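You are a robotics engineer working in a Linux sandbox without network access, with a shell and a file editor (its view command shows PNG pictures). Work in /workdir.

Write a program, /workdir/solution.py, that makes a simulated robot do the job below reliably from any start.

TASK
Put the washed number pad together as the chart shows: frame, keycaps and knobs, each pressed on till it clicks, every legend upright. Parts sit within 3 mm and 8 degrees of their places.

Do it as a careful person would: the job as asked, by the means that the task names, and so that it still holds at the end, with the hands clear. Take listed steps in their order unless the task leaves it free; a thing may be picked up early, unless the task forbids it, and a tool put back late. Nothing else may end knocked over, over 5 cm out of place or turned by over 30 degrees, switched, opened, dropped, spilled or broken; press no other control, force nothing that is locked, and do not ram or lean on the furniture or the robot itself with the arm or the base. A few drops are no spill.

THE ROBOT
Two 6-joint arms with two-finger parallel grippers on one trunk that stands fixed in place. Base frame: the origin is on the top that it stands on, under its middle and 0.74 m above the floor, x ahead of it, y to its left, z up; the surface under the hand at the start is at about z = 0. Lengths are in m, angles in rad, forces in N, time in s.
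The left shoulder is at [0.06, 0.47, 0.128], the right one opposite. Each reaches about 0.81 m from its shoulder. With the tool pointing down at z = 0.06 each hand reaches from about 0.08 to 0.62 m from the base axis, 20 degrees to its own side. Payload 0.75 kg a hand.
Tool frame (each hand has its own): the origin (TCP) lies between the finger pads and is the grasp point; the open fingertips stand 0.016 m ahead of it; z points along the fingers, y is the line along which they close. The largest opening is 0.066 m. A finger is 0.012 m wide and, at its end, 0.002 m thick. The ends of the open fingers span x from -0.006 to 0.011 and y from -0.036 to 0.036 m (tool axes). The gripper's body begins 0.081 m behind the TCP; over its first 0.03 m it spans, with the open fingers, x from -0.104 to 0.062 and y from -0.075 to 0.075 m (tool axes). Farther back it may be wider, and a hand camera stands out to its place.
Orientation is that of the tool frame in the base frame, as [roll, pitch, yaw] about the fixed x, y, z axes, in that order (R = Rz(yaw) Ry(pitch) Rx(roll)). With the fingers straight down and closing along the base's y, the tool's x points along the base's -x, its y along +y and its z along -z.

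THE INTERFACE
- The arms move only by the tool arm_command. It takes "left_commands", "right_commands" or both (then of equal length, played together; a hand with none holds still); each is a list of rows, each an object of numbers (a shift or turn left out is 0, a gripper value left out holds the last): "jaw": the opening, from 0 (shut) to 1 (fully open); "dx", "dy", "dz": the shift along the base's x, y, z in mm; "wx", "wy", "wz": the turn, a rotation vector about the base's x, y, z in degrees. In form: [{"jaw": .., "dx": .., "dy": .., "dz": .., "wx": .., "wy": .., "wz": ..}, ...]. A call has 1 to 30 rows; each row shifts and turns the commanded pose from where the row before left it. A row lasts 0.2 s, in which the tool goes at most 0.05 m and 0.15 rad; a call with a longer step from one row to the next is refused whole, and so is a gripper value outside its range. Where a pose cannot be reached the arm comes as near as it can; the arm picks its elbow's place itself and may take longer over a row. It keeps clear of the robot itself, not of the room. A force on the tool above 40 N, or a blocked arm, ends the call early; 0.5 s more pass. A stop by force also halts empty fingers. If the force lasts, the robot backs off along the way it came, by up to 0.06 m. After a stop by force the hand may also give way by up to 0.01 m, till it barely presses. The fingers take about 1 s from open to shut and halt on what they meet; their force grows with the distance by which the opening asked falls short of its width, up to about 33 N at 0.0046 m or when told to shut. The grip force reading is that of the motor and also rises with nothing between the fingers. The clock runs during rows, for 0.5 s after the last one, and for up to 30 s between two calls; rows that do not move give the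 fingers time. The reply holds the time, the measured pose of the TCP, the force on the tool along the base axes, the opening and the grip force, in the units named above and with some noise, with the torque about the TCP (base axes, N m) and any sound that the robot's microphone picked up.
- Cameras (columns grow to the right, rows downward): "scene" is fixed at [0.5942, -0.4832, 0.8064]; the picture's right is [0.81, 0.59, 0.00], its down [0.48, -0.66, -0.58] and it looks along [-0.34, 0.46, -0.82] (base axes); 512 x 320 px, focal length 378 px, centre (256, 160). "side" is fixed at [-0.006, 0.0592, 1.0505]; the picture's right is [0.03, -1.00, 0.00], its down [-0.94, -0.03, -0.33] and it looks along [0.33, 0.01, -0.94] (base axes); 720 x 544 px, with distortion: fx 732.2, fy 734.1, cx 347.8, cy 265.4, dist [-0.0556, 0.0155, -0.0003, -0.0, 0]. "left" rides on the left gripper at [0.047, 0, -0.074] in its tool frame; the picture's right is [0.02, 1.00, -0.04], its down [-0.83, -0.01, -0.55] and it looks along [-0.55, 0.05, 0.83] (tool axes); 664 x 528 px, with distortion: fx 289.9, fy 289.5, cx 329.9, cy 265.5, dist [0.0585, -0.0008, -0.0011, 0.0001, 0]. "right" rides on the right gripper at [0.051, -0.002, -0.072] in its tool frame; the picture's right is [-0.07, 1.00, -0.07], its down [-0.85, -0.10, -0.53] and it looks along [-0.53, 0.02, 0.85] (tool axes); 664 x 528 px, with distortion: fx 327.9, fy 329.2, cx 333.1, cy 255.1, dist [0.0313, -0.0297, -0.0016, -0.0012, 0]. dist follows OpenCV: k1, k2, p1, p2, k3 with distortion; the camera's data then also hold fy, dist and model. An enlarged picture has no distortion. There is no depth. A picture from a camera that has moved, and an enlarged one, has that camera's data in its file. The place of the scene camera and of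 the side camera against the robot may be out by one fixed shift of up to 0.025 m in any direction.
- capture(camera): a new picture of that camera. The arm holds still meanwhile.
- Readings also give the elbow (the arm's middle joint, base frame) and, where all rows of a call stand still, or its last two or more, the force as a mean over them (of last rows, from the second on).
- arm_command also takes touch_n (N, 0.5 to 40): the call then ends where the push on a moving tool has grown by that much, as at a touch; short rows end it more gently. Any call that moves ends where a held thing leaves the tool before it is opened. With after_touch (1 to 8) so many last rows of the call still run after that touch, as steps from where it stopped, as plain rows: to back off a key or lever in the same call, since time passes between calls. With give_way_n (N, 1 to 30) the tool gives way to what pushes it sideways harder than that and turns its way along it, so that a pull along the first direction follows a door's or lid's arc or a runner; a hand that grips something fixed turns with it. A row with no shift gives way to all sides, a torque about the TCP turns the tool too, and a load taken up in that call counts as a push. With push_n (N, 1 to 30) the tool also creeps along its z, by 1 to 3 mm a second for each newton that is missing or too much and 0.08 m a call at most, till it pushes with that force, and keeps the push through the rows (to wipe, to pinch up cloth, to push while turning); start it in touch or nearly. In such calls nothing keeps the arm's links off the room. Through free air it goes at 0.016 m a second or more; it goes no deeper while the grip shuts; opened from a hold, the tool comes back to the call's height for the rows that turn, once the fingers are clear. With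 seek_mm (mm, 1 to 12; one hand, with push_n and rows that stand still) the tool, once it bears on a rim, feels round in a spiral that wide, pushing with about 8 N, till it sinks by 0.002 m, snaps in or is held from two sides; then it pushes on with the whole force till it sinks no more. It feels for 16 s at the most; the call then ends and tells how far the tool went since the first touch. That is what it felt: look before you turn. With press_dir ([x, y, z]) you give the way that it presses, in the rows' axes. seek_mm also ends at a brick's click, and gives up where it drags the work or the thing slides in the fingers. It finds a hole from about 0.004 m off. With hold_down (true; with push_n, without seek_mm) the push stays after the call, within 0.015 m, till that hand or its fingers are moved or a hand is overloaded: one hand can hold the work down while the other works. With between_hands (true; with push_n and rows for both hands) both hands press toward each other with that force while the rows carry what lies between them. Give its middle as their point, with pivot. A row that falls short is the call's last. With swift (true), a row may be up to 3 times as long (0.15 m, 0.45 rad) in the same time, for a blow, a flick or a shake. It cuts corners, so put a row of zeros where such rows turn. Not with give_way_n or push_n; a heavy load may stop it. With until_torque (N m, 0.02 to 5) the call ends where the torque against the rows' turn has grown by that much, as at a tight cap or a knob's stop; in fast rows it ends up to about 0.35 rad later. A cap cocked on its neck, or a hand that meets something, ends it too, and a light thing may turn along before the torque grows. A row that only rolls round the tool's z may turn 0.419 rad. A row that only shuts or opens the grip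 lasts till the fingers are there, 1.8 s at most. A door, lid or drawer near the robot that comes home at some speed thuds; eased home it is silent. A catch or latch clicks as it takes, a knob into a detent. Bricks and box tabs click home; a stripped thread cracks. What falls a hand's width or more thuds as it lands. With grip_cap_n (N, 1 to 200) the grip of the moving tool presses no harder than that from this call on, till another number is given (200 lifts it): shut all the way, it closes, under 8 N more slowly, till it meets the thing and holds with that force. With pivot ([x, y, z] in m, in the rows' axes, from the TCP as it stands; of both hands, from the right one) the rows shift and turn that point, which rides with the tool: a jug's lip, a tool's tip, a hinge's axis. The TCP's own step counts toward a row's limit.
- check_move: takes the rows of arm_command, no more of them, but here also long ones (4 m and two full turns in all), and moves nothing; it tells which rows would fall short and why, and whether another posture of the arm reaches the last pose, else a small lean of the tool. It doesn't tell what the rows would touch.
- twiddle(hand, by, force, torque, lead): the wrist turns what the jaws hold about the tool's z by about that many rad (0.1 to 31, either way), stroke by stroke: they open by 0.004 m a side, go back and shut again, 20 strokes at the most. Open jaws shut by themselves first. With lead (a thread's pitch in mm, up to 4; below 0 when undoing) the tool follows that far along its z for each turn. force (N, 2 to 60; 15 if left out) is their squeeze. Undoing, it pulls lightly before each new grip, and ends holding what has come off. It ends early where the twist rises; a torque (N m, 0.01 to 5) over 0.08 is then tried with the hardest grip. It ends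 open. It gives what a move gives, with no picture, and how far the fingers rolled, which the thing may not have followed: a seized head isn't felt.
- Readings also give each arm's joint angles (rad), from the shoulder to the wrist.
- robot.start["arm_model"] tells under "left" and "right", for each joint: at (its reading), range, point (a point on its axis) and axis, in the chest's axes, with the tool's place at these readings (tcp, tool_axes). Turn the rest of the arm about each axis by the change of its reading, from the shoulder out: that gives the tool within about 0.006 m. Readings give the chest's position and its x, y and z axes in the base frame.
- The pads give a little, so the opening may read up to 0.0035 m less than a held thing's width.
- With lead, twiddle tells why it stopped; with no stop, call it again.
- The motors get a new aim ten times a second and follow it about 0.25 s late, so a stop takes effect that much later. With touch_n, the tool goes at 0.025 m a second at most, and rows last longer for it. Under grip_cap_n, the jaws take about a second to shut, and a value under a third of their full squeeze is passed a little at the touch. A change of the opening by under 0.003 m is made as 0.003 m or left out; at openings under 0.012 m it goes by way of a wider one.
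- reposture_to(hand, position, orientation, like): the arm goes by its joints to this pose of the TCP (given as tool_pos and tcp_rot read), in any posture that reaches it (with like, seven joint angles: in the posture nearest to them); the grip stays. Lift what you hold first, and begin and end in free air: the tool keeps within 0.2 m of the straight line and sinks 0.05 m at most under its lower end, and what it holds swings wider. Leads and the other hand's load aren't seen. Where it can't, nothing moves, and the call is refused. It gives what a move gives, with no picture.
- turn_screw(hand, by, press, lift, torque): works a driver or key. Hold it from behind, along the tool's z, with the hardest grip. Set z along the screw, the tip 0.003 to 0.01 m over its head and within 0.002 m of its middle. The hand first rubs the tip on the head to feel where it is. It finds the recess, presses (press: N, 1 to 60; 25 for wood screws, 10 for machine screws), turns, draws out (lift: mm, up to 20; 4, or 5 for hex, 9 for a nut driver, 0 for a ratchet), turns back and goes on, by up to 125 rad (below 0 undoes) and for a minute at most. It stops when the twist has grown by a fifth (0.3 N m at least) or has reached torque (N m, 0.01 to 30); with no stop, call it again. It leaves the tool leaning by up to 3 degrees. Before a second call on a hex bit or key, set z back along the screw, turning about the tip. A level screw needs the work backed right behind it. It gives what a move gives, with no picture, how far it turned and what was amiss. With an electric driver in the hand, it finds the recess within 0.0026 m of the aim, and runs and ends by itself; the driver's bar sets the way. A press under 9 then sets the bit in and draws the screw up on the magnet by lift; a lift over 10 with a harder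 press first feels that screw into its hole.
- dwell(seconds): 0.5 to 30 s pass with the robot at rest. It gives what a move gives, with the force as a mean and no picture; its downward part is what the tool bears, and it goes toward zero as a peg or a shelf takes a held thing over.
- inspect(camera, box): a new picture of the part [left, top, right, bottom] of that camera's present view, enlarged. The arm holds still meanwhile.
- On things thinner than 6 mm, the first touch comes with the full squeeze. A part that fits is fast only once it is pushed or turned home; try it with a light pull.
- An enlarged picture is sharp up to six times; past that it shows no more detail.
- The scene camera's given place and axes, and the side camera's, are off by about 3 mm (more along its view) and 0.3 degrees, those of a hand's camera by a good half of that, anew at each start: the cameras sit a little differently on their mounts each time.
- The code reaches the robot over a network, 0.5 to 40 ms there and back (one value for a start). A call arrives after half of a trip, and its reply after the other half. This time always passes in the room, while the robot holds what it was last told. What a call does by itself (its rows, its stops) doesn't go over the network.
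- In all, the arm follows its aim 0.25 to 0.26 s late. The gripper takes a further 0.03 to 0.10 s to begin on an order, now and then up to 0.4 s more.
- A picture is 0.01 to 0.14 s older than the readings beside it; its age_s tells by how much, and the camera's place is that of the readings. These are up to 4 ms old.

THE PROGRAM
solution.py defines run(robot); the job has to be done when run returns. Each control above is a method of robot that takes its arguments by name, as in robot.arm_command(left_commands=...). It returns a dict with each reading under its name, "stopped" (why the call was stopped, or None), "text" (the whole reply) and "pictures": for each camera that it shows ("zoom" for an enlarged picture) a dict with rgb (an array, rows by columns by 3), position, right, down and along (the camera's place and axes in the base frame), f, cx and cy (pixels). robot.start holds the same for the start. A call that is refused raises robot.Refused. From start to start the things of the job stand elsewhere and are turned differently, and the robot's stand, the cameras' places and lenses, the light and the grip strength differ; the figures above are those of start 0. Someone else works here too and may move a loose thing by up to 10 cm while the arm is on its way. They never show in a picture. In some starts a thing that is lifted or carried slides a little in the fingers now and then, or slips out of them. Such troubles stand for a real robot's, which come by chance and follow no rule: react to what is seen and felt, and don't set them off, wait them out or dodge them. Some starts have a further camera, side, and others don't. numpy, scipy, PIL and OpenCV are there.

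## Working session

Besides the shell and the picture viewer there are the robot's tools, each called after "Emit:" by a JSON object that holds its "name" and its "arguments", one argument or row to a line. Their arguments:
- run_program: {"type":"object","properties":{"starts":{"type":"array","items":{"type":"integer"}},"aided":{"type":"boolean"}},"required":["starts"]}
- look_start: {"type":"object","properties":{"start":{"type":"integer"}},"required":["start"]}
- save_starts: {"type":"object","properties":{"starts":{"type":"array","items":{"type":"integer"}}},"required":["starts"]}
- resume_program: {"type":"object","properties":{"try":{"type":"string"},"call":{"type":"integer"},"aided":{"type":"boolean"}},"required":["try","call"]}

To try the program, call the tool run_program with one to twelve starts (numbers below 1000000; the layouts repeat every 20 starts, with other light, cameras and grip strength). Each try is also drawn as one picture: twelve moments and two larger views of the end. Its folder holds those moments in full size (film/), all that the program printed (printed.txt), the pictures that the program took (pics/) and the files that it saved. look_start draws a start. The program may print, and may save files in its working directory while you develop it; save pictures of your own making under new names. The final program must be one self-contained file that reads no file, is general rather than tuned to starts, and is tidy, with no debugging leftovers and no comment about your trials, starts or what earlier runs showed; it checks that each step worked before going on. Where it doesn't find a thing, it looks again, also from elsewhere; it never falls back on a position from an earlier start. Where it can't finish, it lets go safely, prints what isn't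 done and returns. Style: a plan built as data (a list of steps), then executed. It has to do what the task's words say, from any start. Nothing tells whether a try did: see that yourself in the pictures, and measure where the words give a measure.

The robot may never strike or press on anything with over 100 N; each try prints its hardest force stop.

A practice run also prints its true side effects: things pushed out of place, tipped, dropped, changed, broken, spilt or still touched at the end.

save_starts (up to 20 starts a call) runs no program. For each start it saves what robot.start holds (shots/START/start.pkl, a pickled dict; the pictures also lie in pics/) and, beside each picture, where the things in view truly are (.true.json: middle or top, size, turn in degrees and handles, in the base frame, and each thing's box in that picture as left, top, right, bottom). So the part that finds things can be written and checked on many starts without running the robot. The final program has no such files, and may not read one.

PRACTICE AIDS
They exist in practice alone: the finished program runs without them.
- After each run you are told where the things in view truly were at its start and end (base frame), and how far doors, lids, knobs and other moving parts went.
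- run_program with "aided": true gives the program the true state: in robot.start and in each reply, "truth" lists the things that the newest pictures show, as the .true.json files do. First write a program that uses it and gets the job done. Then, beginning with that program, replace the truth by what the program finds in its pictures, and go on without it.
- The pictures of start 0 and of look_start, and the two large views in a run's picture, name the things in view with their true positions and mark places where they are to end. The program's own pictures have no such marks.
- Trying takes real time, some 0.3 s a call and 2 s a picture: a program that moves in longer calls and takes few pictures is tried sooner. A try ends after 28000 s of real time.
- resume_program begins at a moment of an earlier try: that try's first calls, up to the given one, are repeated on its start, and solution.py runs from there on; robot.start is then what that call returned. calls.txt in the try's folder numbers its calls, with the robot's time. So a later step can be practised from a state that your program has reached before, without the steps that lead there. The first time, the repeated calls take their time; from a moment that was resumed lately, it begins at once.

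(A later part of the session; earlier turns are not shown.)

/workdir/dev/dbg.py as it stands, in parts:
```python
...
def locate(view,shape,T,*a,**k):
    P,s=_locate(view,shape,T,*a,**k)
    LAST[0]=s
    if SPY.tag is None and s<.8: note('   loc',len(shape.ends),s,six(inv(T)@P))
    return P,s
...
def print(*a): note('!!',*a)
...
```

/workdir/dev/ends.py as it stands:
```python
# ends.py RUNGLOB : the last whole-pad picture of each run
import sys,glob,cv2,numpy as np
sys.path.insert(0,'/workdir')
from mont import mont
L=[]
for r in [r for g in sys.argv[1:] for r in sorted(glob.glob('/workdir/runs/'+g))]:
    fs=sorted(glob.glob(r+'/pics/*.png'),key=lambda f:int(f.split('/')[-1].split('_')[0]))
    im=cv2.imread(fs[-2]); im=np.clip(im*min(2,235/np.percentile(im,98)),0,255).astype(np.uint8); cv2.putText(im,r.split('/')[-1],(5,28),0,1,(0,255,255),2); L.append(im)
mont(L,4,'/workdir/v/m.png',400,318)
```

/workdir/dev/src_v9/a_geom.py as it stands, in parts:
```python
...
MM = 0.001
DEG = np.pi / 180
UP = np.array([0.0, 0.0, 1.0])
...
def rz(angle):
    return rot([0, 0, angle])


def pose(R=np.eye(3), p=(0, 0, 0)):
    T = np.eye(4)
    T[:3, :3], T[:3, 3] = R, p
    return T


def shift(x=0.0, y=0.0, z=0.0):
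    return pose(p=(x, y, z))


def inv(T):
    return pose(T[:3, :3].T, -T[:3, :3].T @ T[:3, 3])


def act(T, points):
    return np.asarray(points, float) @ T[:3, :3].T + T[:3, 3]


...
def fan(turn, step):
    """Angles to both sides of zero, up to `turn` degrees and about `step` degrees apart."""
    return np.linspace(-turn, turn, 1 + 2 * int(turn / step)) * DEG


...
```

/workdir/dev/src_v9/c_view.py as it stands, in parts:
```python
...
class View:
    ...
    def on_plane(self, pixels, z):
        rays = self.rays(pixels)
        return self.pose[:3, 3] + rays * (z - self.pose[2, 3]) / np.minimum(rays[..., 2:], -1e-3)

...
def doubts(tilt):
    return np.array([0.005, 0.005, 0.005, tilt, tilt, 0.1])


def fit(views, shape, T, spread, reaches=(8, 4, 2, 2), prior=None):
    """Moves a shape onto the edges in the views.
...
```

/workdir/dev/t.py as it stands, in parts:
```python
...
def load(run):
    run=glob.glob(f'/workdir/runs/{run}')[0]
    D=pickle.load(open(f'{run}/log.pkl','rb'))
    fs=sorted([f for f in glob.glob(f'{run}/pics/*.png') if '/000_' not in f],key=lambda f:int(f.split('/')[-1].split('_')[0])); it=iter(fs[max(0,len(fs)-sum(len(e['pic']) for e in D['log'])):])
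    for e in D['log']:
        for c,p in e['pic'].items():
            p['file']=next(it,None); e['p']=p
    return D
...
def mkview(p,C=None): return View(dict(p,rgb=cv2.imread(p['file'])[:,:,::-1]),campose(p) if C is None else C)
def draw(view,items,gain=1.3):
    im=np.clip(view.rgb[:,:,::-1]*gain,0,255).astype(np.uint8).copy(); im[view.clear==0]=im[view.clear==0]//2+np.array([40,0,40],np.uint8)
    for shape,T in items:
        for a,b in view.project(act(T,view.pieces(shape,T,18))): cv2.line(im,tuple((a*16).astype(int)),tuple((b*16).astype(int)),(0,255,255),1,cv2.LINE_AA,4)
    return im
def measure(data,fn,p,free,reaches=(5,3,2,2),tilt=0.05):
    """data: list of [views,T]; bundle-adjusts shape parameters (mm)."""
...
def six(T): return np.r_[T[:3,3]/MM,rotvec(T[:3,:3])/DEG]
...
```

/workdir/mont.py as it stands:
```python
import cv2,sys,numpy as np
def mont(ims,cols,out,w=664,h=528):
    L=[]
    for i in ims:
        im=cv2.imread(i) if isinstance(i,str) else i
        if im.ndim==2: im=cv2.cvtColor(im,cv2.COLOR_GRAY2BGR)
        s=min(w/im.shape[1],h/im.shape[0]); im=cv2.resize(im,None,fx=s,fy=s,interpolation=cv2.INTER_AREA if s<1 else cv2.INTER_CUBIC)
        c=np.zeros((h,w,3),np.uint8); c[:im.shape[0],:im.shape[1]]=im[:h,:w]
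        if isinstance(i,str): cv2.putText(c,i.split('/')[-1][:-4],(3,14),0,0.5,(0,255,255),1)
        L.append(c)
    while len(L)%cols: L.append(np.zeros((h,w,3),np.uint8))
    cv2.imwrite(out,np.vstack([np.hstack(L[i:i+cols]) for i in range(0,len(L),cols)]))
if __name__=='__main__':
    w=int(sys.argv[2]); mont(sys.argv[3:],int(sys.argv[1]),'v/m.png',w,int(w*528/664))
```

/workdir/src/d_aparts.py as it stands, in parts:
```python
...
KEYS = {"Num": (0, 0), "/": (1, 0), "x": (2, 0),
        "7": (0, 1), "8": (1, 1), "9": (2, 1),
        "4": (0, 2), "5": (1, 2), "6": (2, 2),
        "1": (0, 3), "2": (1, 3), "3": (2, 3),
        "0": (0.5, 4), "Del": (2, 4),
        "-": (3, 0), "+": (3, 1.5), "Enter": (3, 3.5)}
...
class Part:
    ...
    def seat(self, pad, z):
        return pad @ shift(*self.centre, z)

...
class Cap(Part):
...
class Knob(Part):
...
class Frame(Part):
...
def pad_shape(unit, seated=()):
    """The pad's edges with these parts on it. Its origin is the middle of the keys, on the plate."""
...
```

Emit:
{"name": "run_program", "arguments": {
  "starts": [72,73,75,76,78,79,80,81,82,86]
}}

```text
start 72: the program ran to its end; ended at 1574 s after 1347 calls; force stops 1, the hardest at 40 N; side effects: none; picture: runs/040_start72/film.png
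truly, at the start (base frame, m): number pad middle [0.146, -0.201, 0.01], turned 104.0 degrees; top frame middle [0.326, 0.166, -0.005], turned 87.0 degrees; num lock keycap middle [0.273, -0.288, -0.003], turned 25.0 degrees; divide keycap middle [0.246, 0.399, -0.003], turned -177.0 degrees; times keycap middle [0.283, -0.041, -0.003], turned 76.0 degrees; minus keycap middle [0.064, 0.119, -0.003], turned 53.0 degrees; seven keycap middle [0.213, 0.098, -0.003], turned -114.0 degrees; eight keycap middle [0.368, 0.062, -0.003], turned 156.0 degrees; nine keycap middle [0.485, 0.308, -0.003], turned 128.0 degrees; plus keycap middle [0.347, -0.056, -0.003], turned -41.0 degrees; four keycap middle [0.355, -0.001, -0.003], turned 137.0 degrees; five keycap middle [0.364, -0.26, -0.003], turned -109.0 degrees; six keycap middle [0.139, 0.09, -0.003], turned 118.0 degrees; one keycap middle [0.284, -0.214, -0.003], turned 81.0 degrees; two keycap middle [0.27, 0.06, -0.003], turned 52.0 degrees; three keycap middle [0.324, 0.093, -0.003], turned 50.0 degrees
truly, at the end (base frame, m): number pad middle [0.144, -0.207, 0.01], turned 107.0 degrees; top frame middle [0.144, -0.207, 0.016], turned 107.0 degrees; num lock keycap middle [0.128, -0.24, 0.024], turned -73.0 degrees; divide keycap middle [0.123, -0.223, 0.024], turned -73.0 degrees; times keycap middle [0.118, -0.206, 0.024], turned -73.0 degrees; minus keycap middle [0.113, -0.188, 0.024], turned -73.0 degrees; seven keycap middle [0.146, -0.235, 0.024], turned -73.0 degrees; eight keycap middle [0.14, -0.218, 0.024], turned -73.0 degrees; nine keycap middle [0.135, -0.2, 0.024], turned -73.0 degrees; plus keycap middle [0.139, -0.18, 0.024], turned -74.0 degrees; four keycap middle [0.163, -0.23, 0.024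], turned -73.0 degrees; five keycap middle [0.158, -0.212, 0.024], turned -73.0 degrees; six keycap middle [0.152, -0.195, 0.024], turned -73.0 degrees; one keycap middle [0.18, -0.224, 0.024], turned -73.0 degrees; two keycap middle [0.175, -0.207, 0.024], turned -73.0 degrees; three keycap middle [0.17, -0.19, 0.024], turned -72.0 degrees
7 doesn't click in this grip
The number pad is together.

start 73: the program ran to its end; ended at 1389 s after 1136 calls; force stops 2, the hardest at 40 N; side effects: none; picture: runs/040_start73/film.png
truly, at the start (base frame, m): number pad middle [0.265, 0.095, 0.018], turned 67.0 degrees; top frame middle [0.397, 0.302, 0.003], turned -2.0 degrees; num lock keycap middle [0.335, 0.419, 0.005], turned 154.0 degrees; divide keycap middle [0.201, -0.228, 0.005], turned -102.0 degrees; times keycap middle [0.243, -0.063, 0.005], turned 101.0 degrees; minus keycap middle [0.335, -0.241, 0.005], turned -167.0 degrees; seven keycap middle [0.028, -0.139, 0.005], turned 55.0 degrees; eight keycap middle [0.196, 0.436, 0.005], turned -159.0 degrees; nine keycap middle [0.429, 0.098, 0.005], turned 86.0 degrees; plus keycap middle [0.233, 0.212, 0.005], turned 16.0 degrees; four keycap middle [0.145, 0.241, 0.005], turned -79.0 degrees; five keycap middle [0.344, -0.102, 0.005], turned -23.0 degrees; six keycap middle [0.057, 0.204, 0.005], turned 35.0 degrees; one keycap middle [0.18, -0.1, 0.005], turned -132.0 degrees; two keycap middle [0.401, -0.072, 0.005], turned -43.0 degrees; three keycap middle [0.409, 0.153, 0.005], turned 78.0 degrees
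truly, at the end (base frame, m): number pad middle [0.258, 0.089, 0.018], turned 69.0 degrees; top frame middle [0.258, 0.089, 0.024], turned 69.0 degrees; num lock keycap middle [0.224, 0.073, 0.033], turned -111.0 degrees; divide keycap middle [0.231, 0.09, 0.033], turned -111.0 degrees; times keycap middle [0.238, 0.107, 0.033], turned -111.0 degrees; minus keycap middle [0.244, 0.124, 0.033], turned -111.0 degrees; seven keycap middle [0.242, 0.066, 0.033], turned -111.0 degrees; eight keycap middle [0.248, 0.083, 0.033], turned -111.0 degrees; nine keycap middle [0.255, 0.101, 0.033], turned -111.0 degrees; plus keycap middle [0.27, 0.114, 0.033], turned -111.0 degrees; four keycap middle [0.259, 0.059, 0.033], turned -111.0 degrees; five keycap middle [0.265, 0.077, 0.033], turned -111.0 degrees; six keycap middle [0.272, 0.094, 0.033], turned -111.0 degrees; one keycap middle [0.276, 0.053, 0.033], turned -111.0 degrees; two keycap middle [0.283, 0.07, 0.033], turned -111.0 degrees; three keycap middle [0.289, 0.087, 0.033], turned -111.0 degrees
The number pad is together.

start 75: the program ran to its end; ended at 1349 s after 1117 calls; force stops 3, the hardest at 40 N; side effects: none; picture: runs/040_start75/film.png
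truly, at the start (base frame, m): number pad middle [0.323, 0.046, 0.011], turned -11.0 degrees; top frame middle [0.372, 0.18, -0.004], turned -98.0 degrees; num lock keycap middle [0.388, -0.098, -0.001], turned 135.0 degrees; divide keycap middle [0.297, -0.303, -0.001], turned -94.0 degrees; times keycap middle [0.438, 0.055, -0.001], turned -143.0 degrees; minus keycap middle [0.242, -0.102, -0.001], turned 4.0 degrees; seven keycap middle [0.324, -0.239, -0.001], turned -158.0 degrees; eight keycap middle [0.219, 0.018, -0.001], turned -136.0 degrees; nine keycap middle [0.46, 0.303, -0.001], turned 139.0 degrees; plus keycap middle [0.154, -0.264, -0.001], turned 17.0 degrees; four keycap middle [0.172, 0.172, -0.001], turned 98.0 degrees; five keycap middle [0.486, 0.19, -0.001], turned -78.0 degrees; six keycap middle [0.223, 0.117, -0.001], turned 171.0 degrees; one keycap middle [0.385, 0.435, -0.001], turned -101.0 degrees; two keycap middle [0.341, -0.332, -0.001], turned -4.0 degrees; three keycap middle [0.168, -0.004, -0.001], turned 83.0 degrees
truly, at the end (base frame, m): number pad middle [0.315, 0.05, 0.011], turned -11.0 degrees; top frame middle [0.315, 0.05, 0.017], turned -11.0 degrees; num lock keycap middle [0.293, 0.079, 0.025], turned 169.0 degrees; divide keycap middle [0.311, 0.075, 0.025], turned 169.0 degrees; times keycap middle [0.328, 0.072, 0.025], turned 169.0 degrees; minus keycap middle [0.346, 0.069, 0.025], turned 169.0 degrees; seven keycap middle [0.29, 0.061, 0.025], turned 169.0 degrees; eight keycap middle [0.307, 0.058, 0.025], turned 169.0 degrees; nine keycap middle [0.325, 0.054, 0.025], turned 169.0 degrees; plus keycap middle [0.341, 0.042, 0.025], turned 169.0 degrees; four keycap middle [0.287, 0.044, 0.025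], turned 169.0 degrees; five keycap middle [0.304, 0.04, 0.025], turned 169.0 degrees; six keycap middle [0.322, 0.037, 0.025], turned 169.0 degrees; one keycap middle [0.283, 0.026, 0.025], turned 169.0 degrees; two keycap middle [0.301, 0.023, 0.025], turned 170.0 degrees; three keycap middle [0.318, 0.019, 0.025], turned 169.0 degrees
Del doesn't click in this grip
The number pad is together.

start 76: the program ran to its end; ended at 1913 s after 1683 calls; force stops 1, the hardest at 40 N; side effects: none; picture: runs/040_start76/film.png
truly, at the start (base frame, m): number pad middle [0.254, -0.015, 0.011], turned -96.0 degrees; top frame middle [0.243, 0.157, -0.004], turned 87.0 degrees; num lock keycap middle [0.163, 0.073, -0.002], turned 122.0 degrees; divide keycap middle [0.083, -0.344, -0.002], turned 168.0 degrees; times keycap middle [0.185, 0.304, -0.002], turned -167.0 degrees; minus keycap middle [0.072, -0.254, -0.002], turned 10.0 degrees; seven keycap middle [0.164, -0.285, -0.002], turned 15.0 degrees; eight keycap middle [0.011, 0.078, -0.002], turned -177.0 degrees; nine keycap middle [0.287, -0.208, -0.002], turned -71.0 degrees; plus keycap middle [0.343, 0.128, -0.002], turned -3.0 degrees; four keycap middle [0.284, -0.161, -0.002], turned -69.0 degrees; five keycap middle [0.295, -0.328, -0.002], turned 112.0 degrees; six keycap middle [0.222, -0.242, -0.002], turned -64.0 degrees; one keycap middle [0.169, -0.213, -0.002], turned 131.0 degrees; two keycap middle [0.151, -0.154, -0.002], turned 70.0 degrees; three keycap middle [0.004, -0.174, -0.002], turned -54.0 degrees
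truly, at the end (base frame, m): number pad middle [0.251, -0.021, 0.011], turned -96.0 degrees; top frame middle [0.251, -0.021, 0.017], turned -96.0 degrees; num lock keycap middle [0.278, 0.004, 0.025], turned 83.0 degrees; divide keycap middle [0.276, -0.014, 0.025], turned 84.0 degrees; times keycap middle [0.275, -0.032, 0.025], turned 84.0 degrees; minus keycap middle [0.273, -0.05, 0.025], turned 85.0 degrees; seven keycap middle [0.261, 0.005, 0.025], turned 83.0 degrees; eight keycap middle [0.259, -0.012, 0.025], turned 84.0 degrees; nine keycap middle [0.257, -0.03, 0.025], turned 84.0 degrees; plus keycap middle [0.246, -0.047, 0.025], turned 84.0 degrees; four keycap middle [0.243, 0.007, 0.025], turned 84.0 degrees; five keycap middle [0.241, -0.011, 0.025], turned 85.0 degrees; six keycap middle [0.239, -0.028, 0.025], turned 84.0 degrees; one keycap middle [0.225, 0.009, 0.025], turned 85.0 degrees; two keycap middle [0.223, -0.009, 0.025], turned 84.0 degrees; three keycap middle [0.221, -0.027, 0.025], turned 84.0 degrees
9 doesn't click in this grip
right knob isn't on its seat
The number pad is together.

start 78: the program ran to its end; ended at 1397 s after 1223 calls; force stops 0; side effects: none; picture: runs/040_start78/film.png
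truly, at the start (base frame, m): number pad middle [0.263, -0.015, 0.017], turned -88.0 degrees; top frame middle [0.071, 0.159, 0.002], turned 170.0 degrees; num lock keycap middle [0.333, 0.196, 0.004], turned -4.0 degrees; divide keycap middle [0.204, -0.155, 0.004], turned 125.0 degrees; times keycap middle [0.138, 0.048, 0.004], turned 31.0 degrees; minus keycap middle [0.328, 0.074, 0.004], turned 14.0 degrees; seven keycap middle [0.172, -0.195, 0.004], turned -102.0 degrees; eight keycap middle [0.081, 0.026, 0.004], turned -110.0 degrees; nine keycap middle [0.274, -0.196, 0.004], turned -76.0 degrees; plus keycap middle [0.358, -0.072, 0.004], turned 163.0 degrees; four keycap middle [0.031, -0.231, 0.004], turned -168.0 degrees; five keycap middle [0.248, -0.333, 0.004], turned 88.0 degrees; six keycap middle [0.019, 0.277, 0.004], turned 122.0 degrees; one keycap middle [0.332, -0.125, 0.004], turned 126.0 degrees; two keycap middle [0.17, 0.33, 0.004], turned 54.0 degrees; three keycap middle [0.094, -0.16, 0.004], turned 142.0 degrees
truly, at the end (base frame, m): number pad middle [0.262, -0.008, 0.017], turned -87.0 degrees; top frame middle [0.262, -0.008, 0.023], turned -87.0 degrees; num lock keycap middle [0.286, 0.022, 0.031], turned 93.0 degrees; divide keycap middle [0.287, 0.003, 0.031], turned 93.0 degrees; times keycap middle [0.288, -0.016, 0.031], turned 93.0 degrees; minus keycap middle [0.289, -0.034, 0.031], turned 93.0 degrees; seven keycap middle [0.267, 0.021, 0.031], turned 93.0 degrees; eight keycap middle [0.268, 0.002, 0.031], turned 93.0 degrees; nine keycap middle [0.269, -0.017, 0.031], turned 93.0 degrees; plus keycap middle [0.261, -0.036, 0.031], turned 93.0 degrees; four keycap middle [0.249, 0.02, 0.031], turned 93.0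 degrees; five keycap middle [0.249, 0.001, 0.031], turned 93.0 degrees; six keycap middle [0.25, -0.018, 0.031], turned 93.0 degrees; one keycap middle [0.23, 0.019, 0.031], turned 94.0 degrees; two keycap middle [0.231, 0.0, 0.031], turned 93.0 degrees; three keycap middle [0.232, -0.019, 0.031], turned 93.0 degrees
left knob isn't where it was
The number pad is together.

start 79: the program ran to its end; ended at 1778 s after 1568 calls; force stops 0; side effects: none; picture: runs/040_start79/film.png
truly, at the start (base frame, m): number pad middle [0.307, 0.074, 0.011], turned -160.0 degrees; top frame middle [0.342, 0.286, -0.005], turned 18.0 degrees; num lock keycap middle [0.176, -0.185, -0.002], turned -30.0 degrees; divide keycap middle [0.165, -0.075, -0.002], turned -33.0 degrees; times keycap middle [0.251, 0.19, -0.002], turned -77.0 degrees; minus keycap middle [0.18, 0.146, -0.002], turned -3.0 degrees; seven keycap middle [0.043, -0.173, -0.002], turned -19.0 degrees; eight keycap middle [0.237, -0.269, -0.002], turned 127.0 degrees; nine keycap middle [0.101, 0.23, -0.002], turned 51.0 degrees; plus keycap middle [0.425, -0.046, -0.002], turned 100.0 degrees; four keycap middle [0.399, 0.15, -0.002], turned 87.0 degrees; five keycap middle [0.358, -0.096, -0.002], turned -57.0 degrees; six keycap middle [0.095, 0.287, -0.002], turned -118.0 degrees; one keycap middle [0.061, 0.129, -0.002], turned -66.0 degrees; two keycap middle [0.412, -0.237, -0.002], turned -56.0 degrees; three keycap middle [0.195, 0.207, -0.002], turned 23.0 degrees
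truly, at the end (base frame, m): number pad middle [0.308, 0.067, 0.011], turned -160.0 degrees; top frame middle [0.308, 0.067, 0.017], turned -160.0 degrees; num lock keycap middle [0.344, 0.053, 0.026], turned 20.0 degrees; divide keycap middle [0.326, 0.046, 0.026], turned 20.0 degrees; times keycap middle [0.308, 0.04, 0.026], turned 20.0 degrees; minus keycap middle [0.29, 0.033, 0.026], turned 20.0 degrees; seven keycap middle [0.337, 0.071, 0.026], turned 20.0 degrees; eight keycap middle [0.319, 0.064, 0.026], turned 20.0 degrees; nine keycap middle [0.301, 0.058, 0.026], turned 20.0 degrees; plus keycap middle [0.28, 0.06, 0.026], turned 20.0 degrees; four keycap middle [0.331, 0.089, 0.026], turned 20.0 degrees; five keycap middle [0.313, 0.082, 0.026], turned 20.0 degrees; six keycap middle [0.295, 0.076, 0.026], turned 20.0 degrees; one keycap middle [0.324, 0.107, 0.026], turned 19.0 degrees; two keycap middle [0.306, 0.1, 0.026], turned 20.0 degrees; three keycap middle [0.288, 0.094, 0.026], turned 20.0 degrees
the left arm stopped: stopped in row 1 (left hand): the held thing left the tool; the commanded pose is now the measured one
the right arm stopped: stopped in row 5 (right hand): the held thing left the tool; the commanded pose is now the measured one
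The number pad is together.

start 80: the program ran to its end; ended at 1560 s after 1236 calls; force stops 0; side effects: none; picture: runs/040_start80/film.png
truly, at the start (base frame, m): number pad middle [0.43, 0.009, 0.019], turned -7.0 degrees; top frame middle [0.482, 0.345, 0.004], turned -153.0 degrees; num lock keycap middle [0.47, -0.195, 0.006], turned -10.0 degrees; divide keycap middle [0.313, 0.26, 0.006], turned 16.0 degrees; times keycap middle [0.332, -0.15, 0.006], turned -154.0 degrees; minus keycap middle [0.211, -0.18, 0.006], turned 72.0 degrees; seven keycap middle [0.422, -0.269, 0.006], turned -101.0 degrees; eight keycap middle [0.274, -0.046, 0.006], turned 155.0 degrees; nine keycap middle [0.323, 0.206, 0.006], turned 76.0 degrees; plus keycap middle [0.432, -0.133, 0.006], turned -164.0 degrees; four keycap middle [0.135, 0.372, 0.006], turned -36.0 degrees; five keycap middle [0.426, -0.311, 0.006], turned 9.0 degrees; six keycap middle [0.099, -0.069, 0.006], turned 157.0 degrees; one keycap middle [0.16, -0.241, 0.006], turned -111.0 degrees; two keycap middle [0.273, 0.105, 0.006], turned -130.0 degrees; three keycap middle [0.316, 0.139, 0.006], turned 134.0 degrees
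truly, at the end (base frame, m): number pad middle [0.424, 0.014, 0.019], turned -11.0 degrees; top frame middle [0.424, 0.014, 0.026], turned -10.0 degrees; num lock keycap middle [0.401, 0.045, 0.034], turned 170.0 degrees; divide keycap middle [0.419, 0.041, 0.034], turned 170.0 degrees; times keycap middle [0.438, 0.038, 0.034], turned 169.0 degrees; minus keycap middle [0.456, 0.034, 0.034], turned 168.0 degrees; seven keycap middle [0.397, 0.026, 0.034], turned 170.0 degrees; eight keycap middle [0.416, 0.023, 0.034], turned 170.0 degrees; nine keycap middle [0.434, 0.019, 0.034], turned 169.0 degrees; plus keycap middle [0.451, 0.006, 0.034], turned 169.0 degrees; four keycap middle [0.394, 0.008, 0.034], turned 169.0 degrees; five keycap middle [0.412, 0.004, 0.034], turned 169.0 degrees; six keycap middle [0.431, 0.001, 0.034], turned 169.0 degrees; one keycap middle [0.39, -0.011, 0.034], turned 169.0 degrees; two keycap middle [0.409, -0.014, 0.034], turned 169.0 degrees; three keycap middle [0.427, -0.018, 0.034], turned 169.0 degrees
The number pad is together.

start 81: the program ran to its end; ended at 1379 s after 1104 calls; force stops 1, the hardest at 40 N; side effects: none; picture: runs/040_start81/film.png
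truly, at the start (base frame, m): number pad middle [0.367, -0.011, 0.015], turned -10.0 degrees; top frame middle [0.406, 0.401, 0.0], turned -14.0 degrees; num lock keycap middle [0.262, 0.049, 0.002], turned -66.0 degrees; divide keycap middle [0.274, -0.056, 0.002], turned 76.0 degrees; times keycap middle [0.318, 0.106, 0.002], turned -96.0 degrees; minus keycap middle [0.456, 0.149, 0.002], turned 149.0 degrees; seven keycap middle [0.212, -0.166, 0.002], turned -136.0 degrees; eight keycap middle [0.247, -0.151, 0.002], turned 178.0 degrees; nine keycap middle [0.198, 0.104, 0.002], turned -135.0 degrees; plus keycap middle [0.328, -0.203, 0.002], turned 13.0 degrees; four keycap middle [0.273, 0.092, 0.002], turned -35.0 degrees; five keycap middle [0.278, -0.206, 0.002], turned -163.0 degrees; six keycap middle [0.212, 0.046, 0.002], turned -37.0 degrees; one keycap middle [0.311, -0.114, 0.002], turned 87.0 degrees; two keycap middle [0.236, 0.333, 0.002], turned 63.0 degrees; three keycap middle [0.139, -0.177, 0.002], turned -66.0 degrees
truly, at the end (base frame, m): number pad middle [0.362, -0.012, 0.015], turned -12.0 degrees; top frame middle [0.362, -0.012, 0.021], turned -12.0 degrees; num lock keycap middle [0.341, 0.018, 0.03], turned 167.0 degrees; divide keycap middle [0.359, 0.014, 0.03], turned 167.0 degrees; times keycap middle [0.377, 0.011, 0.03], turned 167.0 degrees; minus keycap middle [0.395, 0.007, 0.03], turned 167.0 degrees; seven keycap middle [0.337, 0.001, 0.03], turned 168.0 degrees; eight keycap middle [0.355, -0.003, 0.03], turned 168.0 degrees; nine keycap middle [0.373, -0.007, 0.03], turned 167.0 degrees; plus keycap middle [0.389, -0.02, 0.03], turned 167.0 degrees; four keycap middle [0.333, -0.017, 0.03], turned 167.0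 degrees; five keycap middle [0.351, -0.021, 0.03], turned 168.0 degrees; six keycap middle [0.369, -0.025, 0.03], turned 168.0 degrees; one keycap middle [0.329, -0.035, 0.03], turned 168.0 degrees; two keycap middle [0.347, -0.039, 0.03], turned 168.0 degrees; three keycap middle [0.365, -0.043, 0.03], turned 168.0 degrees
The number pad is together.

start 82: the program ran to its end; ended at 1619 s after 1488 calls; force stops 1, the hardest at 40 N; side effects: none; picture: runs/040_start82/film.png
truly, at the start (base frame, m): number pad middle [0.286, 0.012, 0.014], turned -98.0 degrees; top frame middle [0.316, 0.204, -0.001], turned -90.0 degrees; num lock keycap middle [0.203, -0.305, 0.001], turned 77.0 degrees; divide keycap middle [0.268, 0.091, 0.001], turned -104.0 degrees; times keycap middle [0.377, -0.023, 0.001], turned 168.0 degrees; minus keycap middle [0.254, -0.211, 0.001], turned -48.0 degrees; seven keycap middle [0.128, 0.08, 0.001], turned 42.0 degrees; eight keycap middle [0.183, -0.069, 0.001], turned 166.0 degrees; nine keycap middle [0.223, 0.099, 0.001], turned -131.0 degrees; plus keycap middle [0.152, -0.338, 0.001], turned -137.0 degrees; four keycap middle [0.108, -0.196, 0.001], turned 61.0 degrees; five keycap middle [0.249, -0.16, 0.001], turned 61.0 degrees; six keycap middle [0.047, 0.321, 0.001], turned -150.0 degrees; one keycap middle [0.075, -0.036, 0.001], turned -141.0 degrees; two keycap middle [0.312, -0.124, 0.001], turned 20.0 degrees; three keycap middle [0.234, 0.378, 0.001], turned 15.0 degrees
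truly, at the end (base frame, m): number pad middle [0.283, 0.023, 0.014], turned -97.0 degrees; top frame middle [0.283, 0.023, 0.02], turned -96.0 degrees; num lock keycap middle [0.31, 0.046, 0.028], turned 83.0 degrees; divide keycap middle [0.308, 0.029, 0.028], turned 83.0 degrees; times keycap middle [0.306, 0.011, 0.028], turned 83.0 degrees; minus keycap middle [0.304, -0.007, 0.028], turned 83.0 degrees; seven keycap middle [0.292, 0.048, 0.028], turned 84.0 degrees; eight keycap middle [0.29, 0.031, 0.028], turned 84.0 degrees; nine keycap middle [0.288, 0.013, 0.028], turned 83.0 degrees; plus keycap middle [0.277, -0.004, 0.028], turned 84.0 degrees; four keycap middle [0.275, 0.05, 0.028], turned 84.0 degrees; five keycap middle [0.273, 0.033, 0.028], turned 84.0 degrees; six keycap middle [0.271, 0.015, 0.028], turned 83.0 degrees; one keycap middle [0.257, 0.052, 0.028], turned 84.0 degrees; two keycap middle [0.255, 0.035, 0.028], turned 84.0 degrees; three keycap middle [0.253, 0.017, 0.028], turned 83.0 degrees
7 isn't where it was
The number pad is together.

start 86: the program ran to its end; ended at 1441 s after 1150 calls; force stops 1, the hardest at 40 N; side effects: none; picture: runs/040_start86/film.png
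truly, at the start (base frame, m): number pad middle [0.37, 0.016, 0.018], turned -78.0 degrees; top frame middle [0.431, 0.198, 0.002], turned 125.0 degrees; num lock keycap middle [0.357, 0.354, 0.005], turned -135.0 degrees; divide keycap middle [0.27, 0.197, 0.005], turned -151.0 degrees; times keycap middle [0.457, -0.05, 0.005], turned -49.0 degrees; minus keycap middle [0.44, -0.217, 0.005], turned -69.0 degrees; seven keycap middle [0.209, 0.003, 0.005], turned -120.0 degrees; eight keycap middle [0.246, -0.066, 0.005], turned -163.0 degrees; nine keycap middle [0.317, -0.114, 0.005], turned -61.0 degrees; plus keycap middle [0.282, -0.334, 0.005], turned -43.0 degrees; four keycap middle [0.215, 0.275, 0.005], turned -56.0 degrees; five keycap middle [0.115, 0.28, 0.005], turned -9.0 degrees; six keycap middle [0.394, -0.106, 0.005], turned -93.0 degrees; one keycap middle [0.325, 0.139, 0.005], turned 138.0 degrees; two keycap middle [0.082, 0.202, 0.005], turned 161.0 degrees; three keycap middle [0.414, -0.174, 0.005], turned -121.0 degrees
truly, at the end (base frame, m): number pad middle [0.369, 0.018, 0.018], turned -79.0 degrees; top frame middle [0.369, 0.018, 0.025], turned -79.0 degrees; num lock keycap middle [0.389, 0.051, 0.033], turned 101.0 degrees; divide keycap middle [0.392, 0.032, 0.033], turned 101.0 degrees; times keycap middle [0.396, 0.013, 0.033], turned 100.0 degrees; minus keycap middle [0.4, -0.006, 0.033], turned 101.0 degrees; seven keycap middle [0.37, 0.047, 0.033], turned 101.0 degrees; eight keycap middle [0.374, 0.028, 0.033], turned 101.0 degrees; nine keycap middle [0.377, 0.009, 0.033], turned 101.0 degrees; plus keycap middle [0.371, -0.011, 0.033], turned 101.0 degrees; four keycap middle [0.351, 0.044, 0.033], turned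 101.0 degrees; five keycap middle [0.355, 0.025, 0.033], turned 100.0 degrees; six keycap middle [0.358, 0.006, 0.033], turned 101.0 degrees; one keycap middle [0.332, 0.04, 0.033], turned 101.0 degrees; two keycap middle [0.336, 0.021, 0.033], turned 101.0 degrees; three keycap middle [0.339, 0.002, 0.033], turned 101.0 degrees
frame isn't where it was
the fingers don't get down beside x
2 doesn't click in this grip
The number pad is together.
```

```bash
cd /workdir/dev; python3 ends.py '040_*'; cp ../v/m.png ../v/ends40.png; python3 - <<'E'
import glob,cv2,numpy as np
fs=sorted([f for f in glob.glob('/workdir/runs/040_start76/pics/*.png') if '/000_' not in f],key=lambda f:int(f.split('/')[-1].split('_')[0]))
print(len(fs))
sel=fs[-84:]
ims=[]
for f in sel:
    im=cv2.resize(cv2.imread(f),(150,119),interpolation=cv2.INTER_AREA); cv2.putText(im,f.split('/')[-1].split('_')[0],(2,12),0,.45,(0,255,255),1); ims.append(im)
cv2.imwrite('/workdir/v/k76.png',np.vstack([np.hstack(ims[i:i+12]) for i in range(0,84,12)]))
E
```

```text
432
```

View /workdir/v/ends40.png

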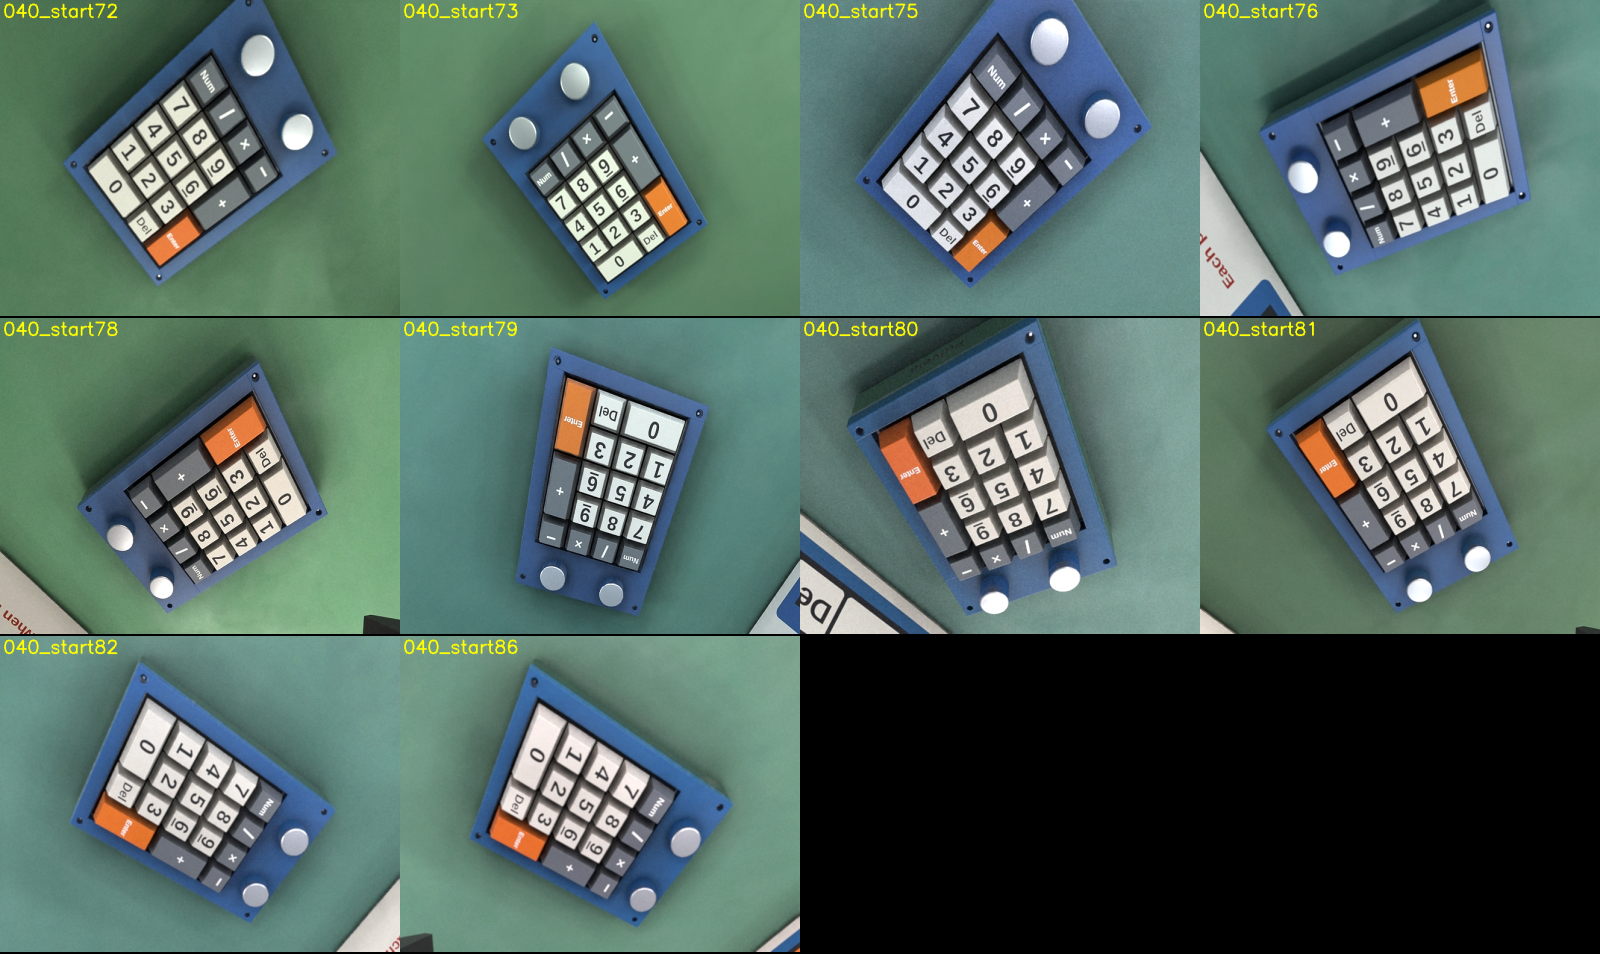

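View /workdir/v/k76.png

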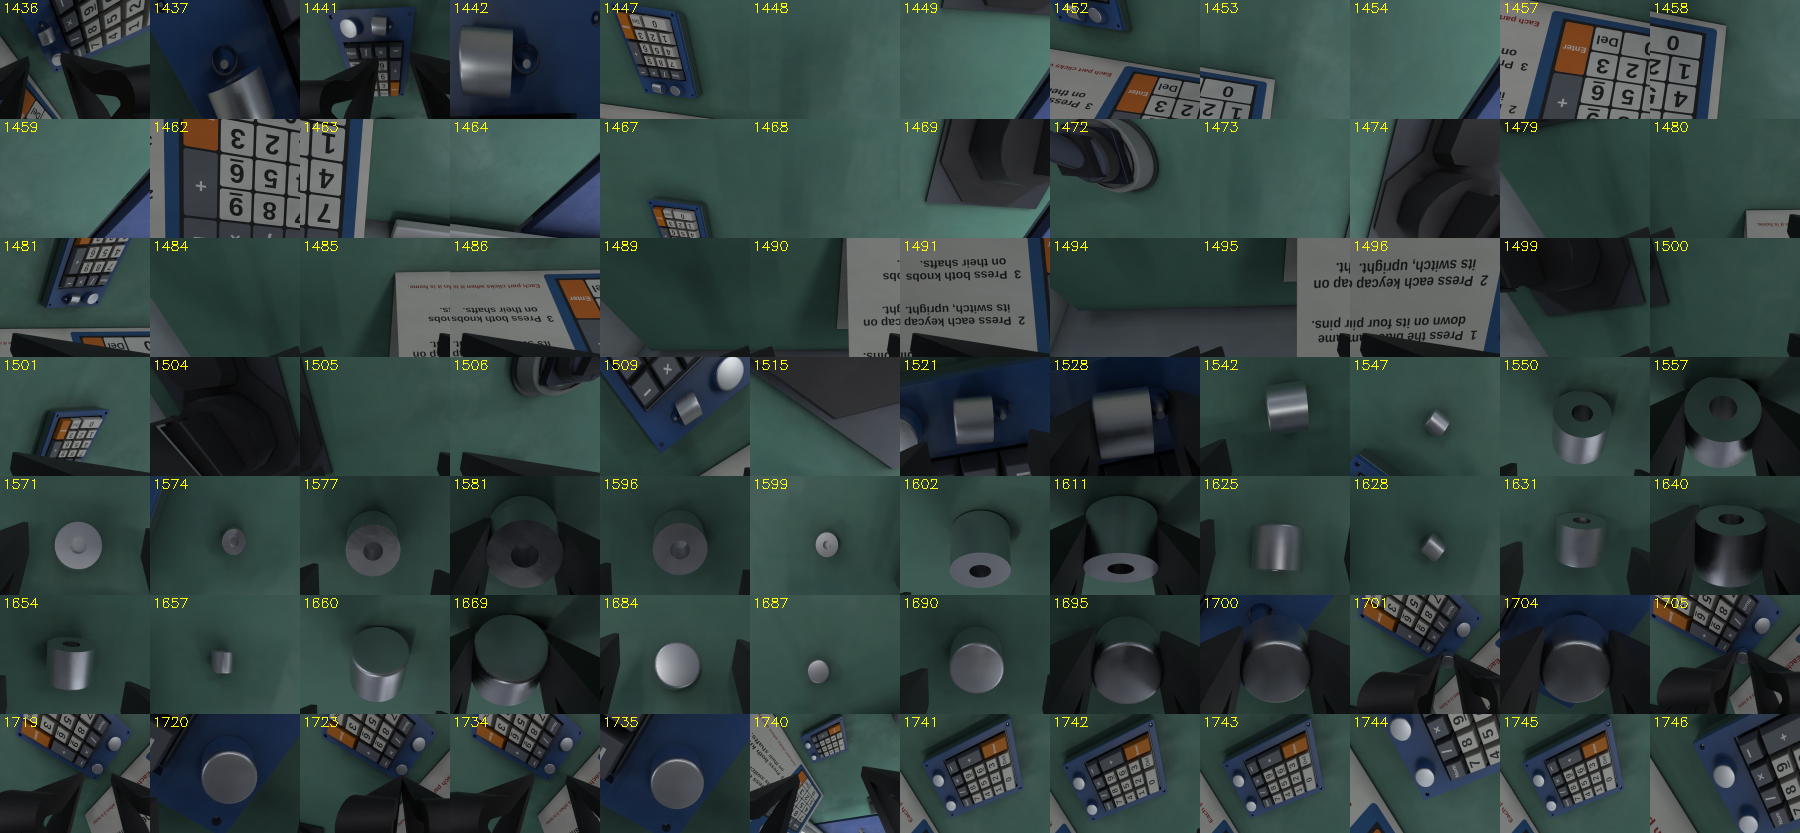

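```bash
cd /workdir/dev; python3 - <<'E'
import glob,cv2,numpy as np
fs=sorted([f for f in glob.glob('/workdir/runs/040_start76/pics/*.png') if '/000_' not in f],key=lambda f:int(f.split('/')[-1].split('_')[0]))
sel=fs[-96:-84]
ims=[]
for f in sel:
    im=cv2.convertScaleAbs(cv2.resize(cv2.imread(f),(360,286),interpolation=cv2.INTER_AREA),alpha=1.7); cv2.putText(im,f.split('/')[-1].split('_')[0],(2,16),0,.6,(0,255,255),1); ims.append(im)
cv2.imwrite('/workdir/v/k76.png',np.vstack([np.hstack(ims[i:i+4]) for i in range(0,12,4)]))
E
```

```text
(no output)
```

View /workdir/v/k76.png

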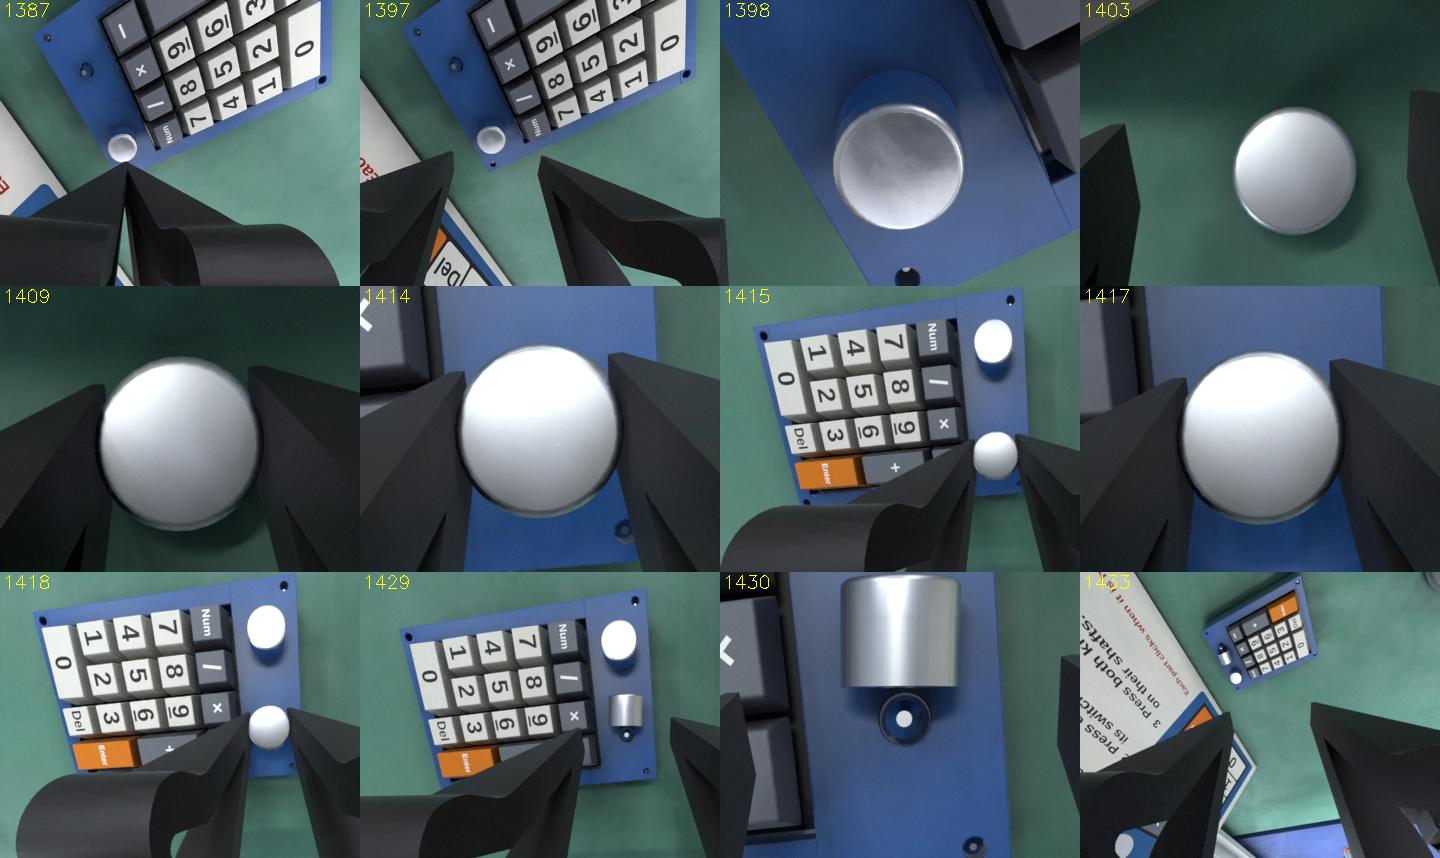

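```bash
cd /workdir/dev; cat > /tmp/a.py <<'E'
import sys; sys.path.insert(0,'/workdir/dev')
from t import *
def V(n):
    f=glob.glob(f'/workdir/runs/040_start76/pics/{n}_*.png')[0]; p=json.load(open(f[:-3]+'json')); p['file']=f; return mkview(p)
u=0.94*MM
parts=[Frame(u),*(Cap(k,u) for k in KEYS),Knob('left knob',u)]
for p in parts: p.fast=True
k=Knob('right knob',u); ims=[]
pad0=pose(rz(-96*DEG),[0.251,-0.021,0.013])@shift(y=-0.0113)
for a,b in ((1414,1415),(1417,1418)):
    v=V(b); pad,s=locate(v,pad_shape(u,parts),pad0,fan(8,4),0.025,0.08,0.05)
    for _ in range(3): pad,s=fit([v],pad_shape(u,parts),pad,4*doubts(.06),(8,5,3,2))
    print('pad',six(pad),s,'cam in seat frame',act(inv(k.seat(pad,0)),v.pose[:3,3])/u)
    w=V(a)
    c=w.on_plane(np.array([332,275.]),w.pose[2,3]-0.082)
    for dz in (-4,-2,0,2,4):
        T=pose(pad[:3,:3],c-[0,0,14.1*u-dz*MM]); P=k.measure(w,T,6*MM,8,1-UP)
        print('  guess z %.1f'%((inv(k.seat(pad,0))@T)[2,3]/u),(inv(k.seat(pad,0))@P)[:3,3]/u,locate(w,k.shape,T,[0],.006,.04,.001)[1])
        if dz in(-4,4): ims.append(draw(w,[(k.shape,P)],1.6))
cv2.imwrite('/workdir/v/m.png',cv2.resize(np.hstack(ims),None,fx=.7,fy=.7,interpolation=cv2.INTER_AREA))
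E
python3 /tmp/a.py; sed -n 1345,1372p ../runs/040_start76/calls.txt | tr '\n' ';'
```

```text
pad [242.198 -15.136  15.773   0.709   1.853 -95.154] 0.7636716773590014 cam in seat frame [  4.424  -1.635 145.85 ]
  guess z 40.3 [ 5.379 -2.067 38.206] 0.8437499999999997
  guess z 42.4 [ 5.175 -2.19  31.643] 0.7031249999999999
  guess z 44.5 [ 5.389 -2.08  38.165] 0.8281249999999998
  guess z 46.6 [ 5.557 -2.045 36.809] 0.6718749999999998
  guess z 48.8 [ 5.375 -2.053 38.209] 0.8281249999999998
pad [242.504 -15.297  16.097   0.713   1.862 -95.176] 0.7494767760829666 cam in seat frame [ -1.351   0.632 135.062]
  guess z 29.5 [-0.547 -0.886 27.55 ] 0.8750000000000001
  guess z 31.7 [-0.803 -0.923 20.885] 0.7968749999999994
  guess z 33.8 [-0.546 -0.885 27.558] 0.9062499999999999
  guess z 35.9 [-0.416 -0.666 25.369] 0.7656249999999997
  guess z 38.0 [ 0.636 -0.7   38.08 ] 0.39062499999999994
1345 1475.4 s arm_command;1346 1476.7 s arm_command;1347 1478.1 s arm_command;1348 1479.6 s arm_command;1349 1479.6 s inspect;1350 1481.2 s arm_command;1351 1482.7 s arm_command;1352 1482.8 s check_move;1353 1485.5 s arm_command;1354 1485.5 s inspect;1355 1485.6 s inspect;1356 1487.4 s arm_command;1357 1487.5 s inspect;1358 1487.5 s inspect;1359 1489.4 s arm_command;1360 1490.7 s arm_command;1361 1492.0 s arm_command;1362 1493.5 s arm_command;1363 1494.8 s arm_command;1364 1495.5 s arm_command;1365 1496.7 s arm_command;1366 1498.0 s arm_command;1367 1499.3 s arm_command;1368 1500.8 s arm_command;1369 1500.9 s inspect;1370 1501.4 s inspect;1371 1501.7 s check_move;1372 1507.4 s arm_command;
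```

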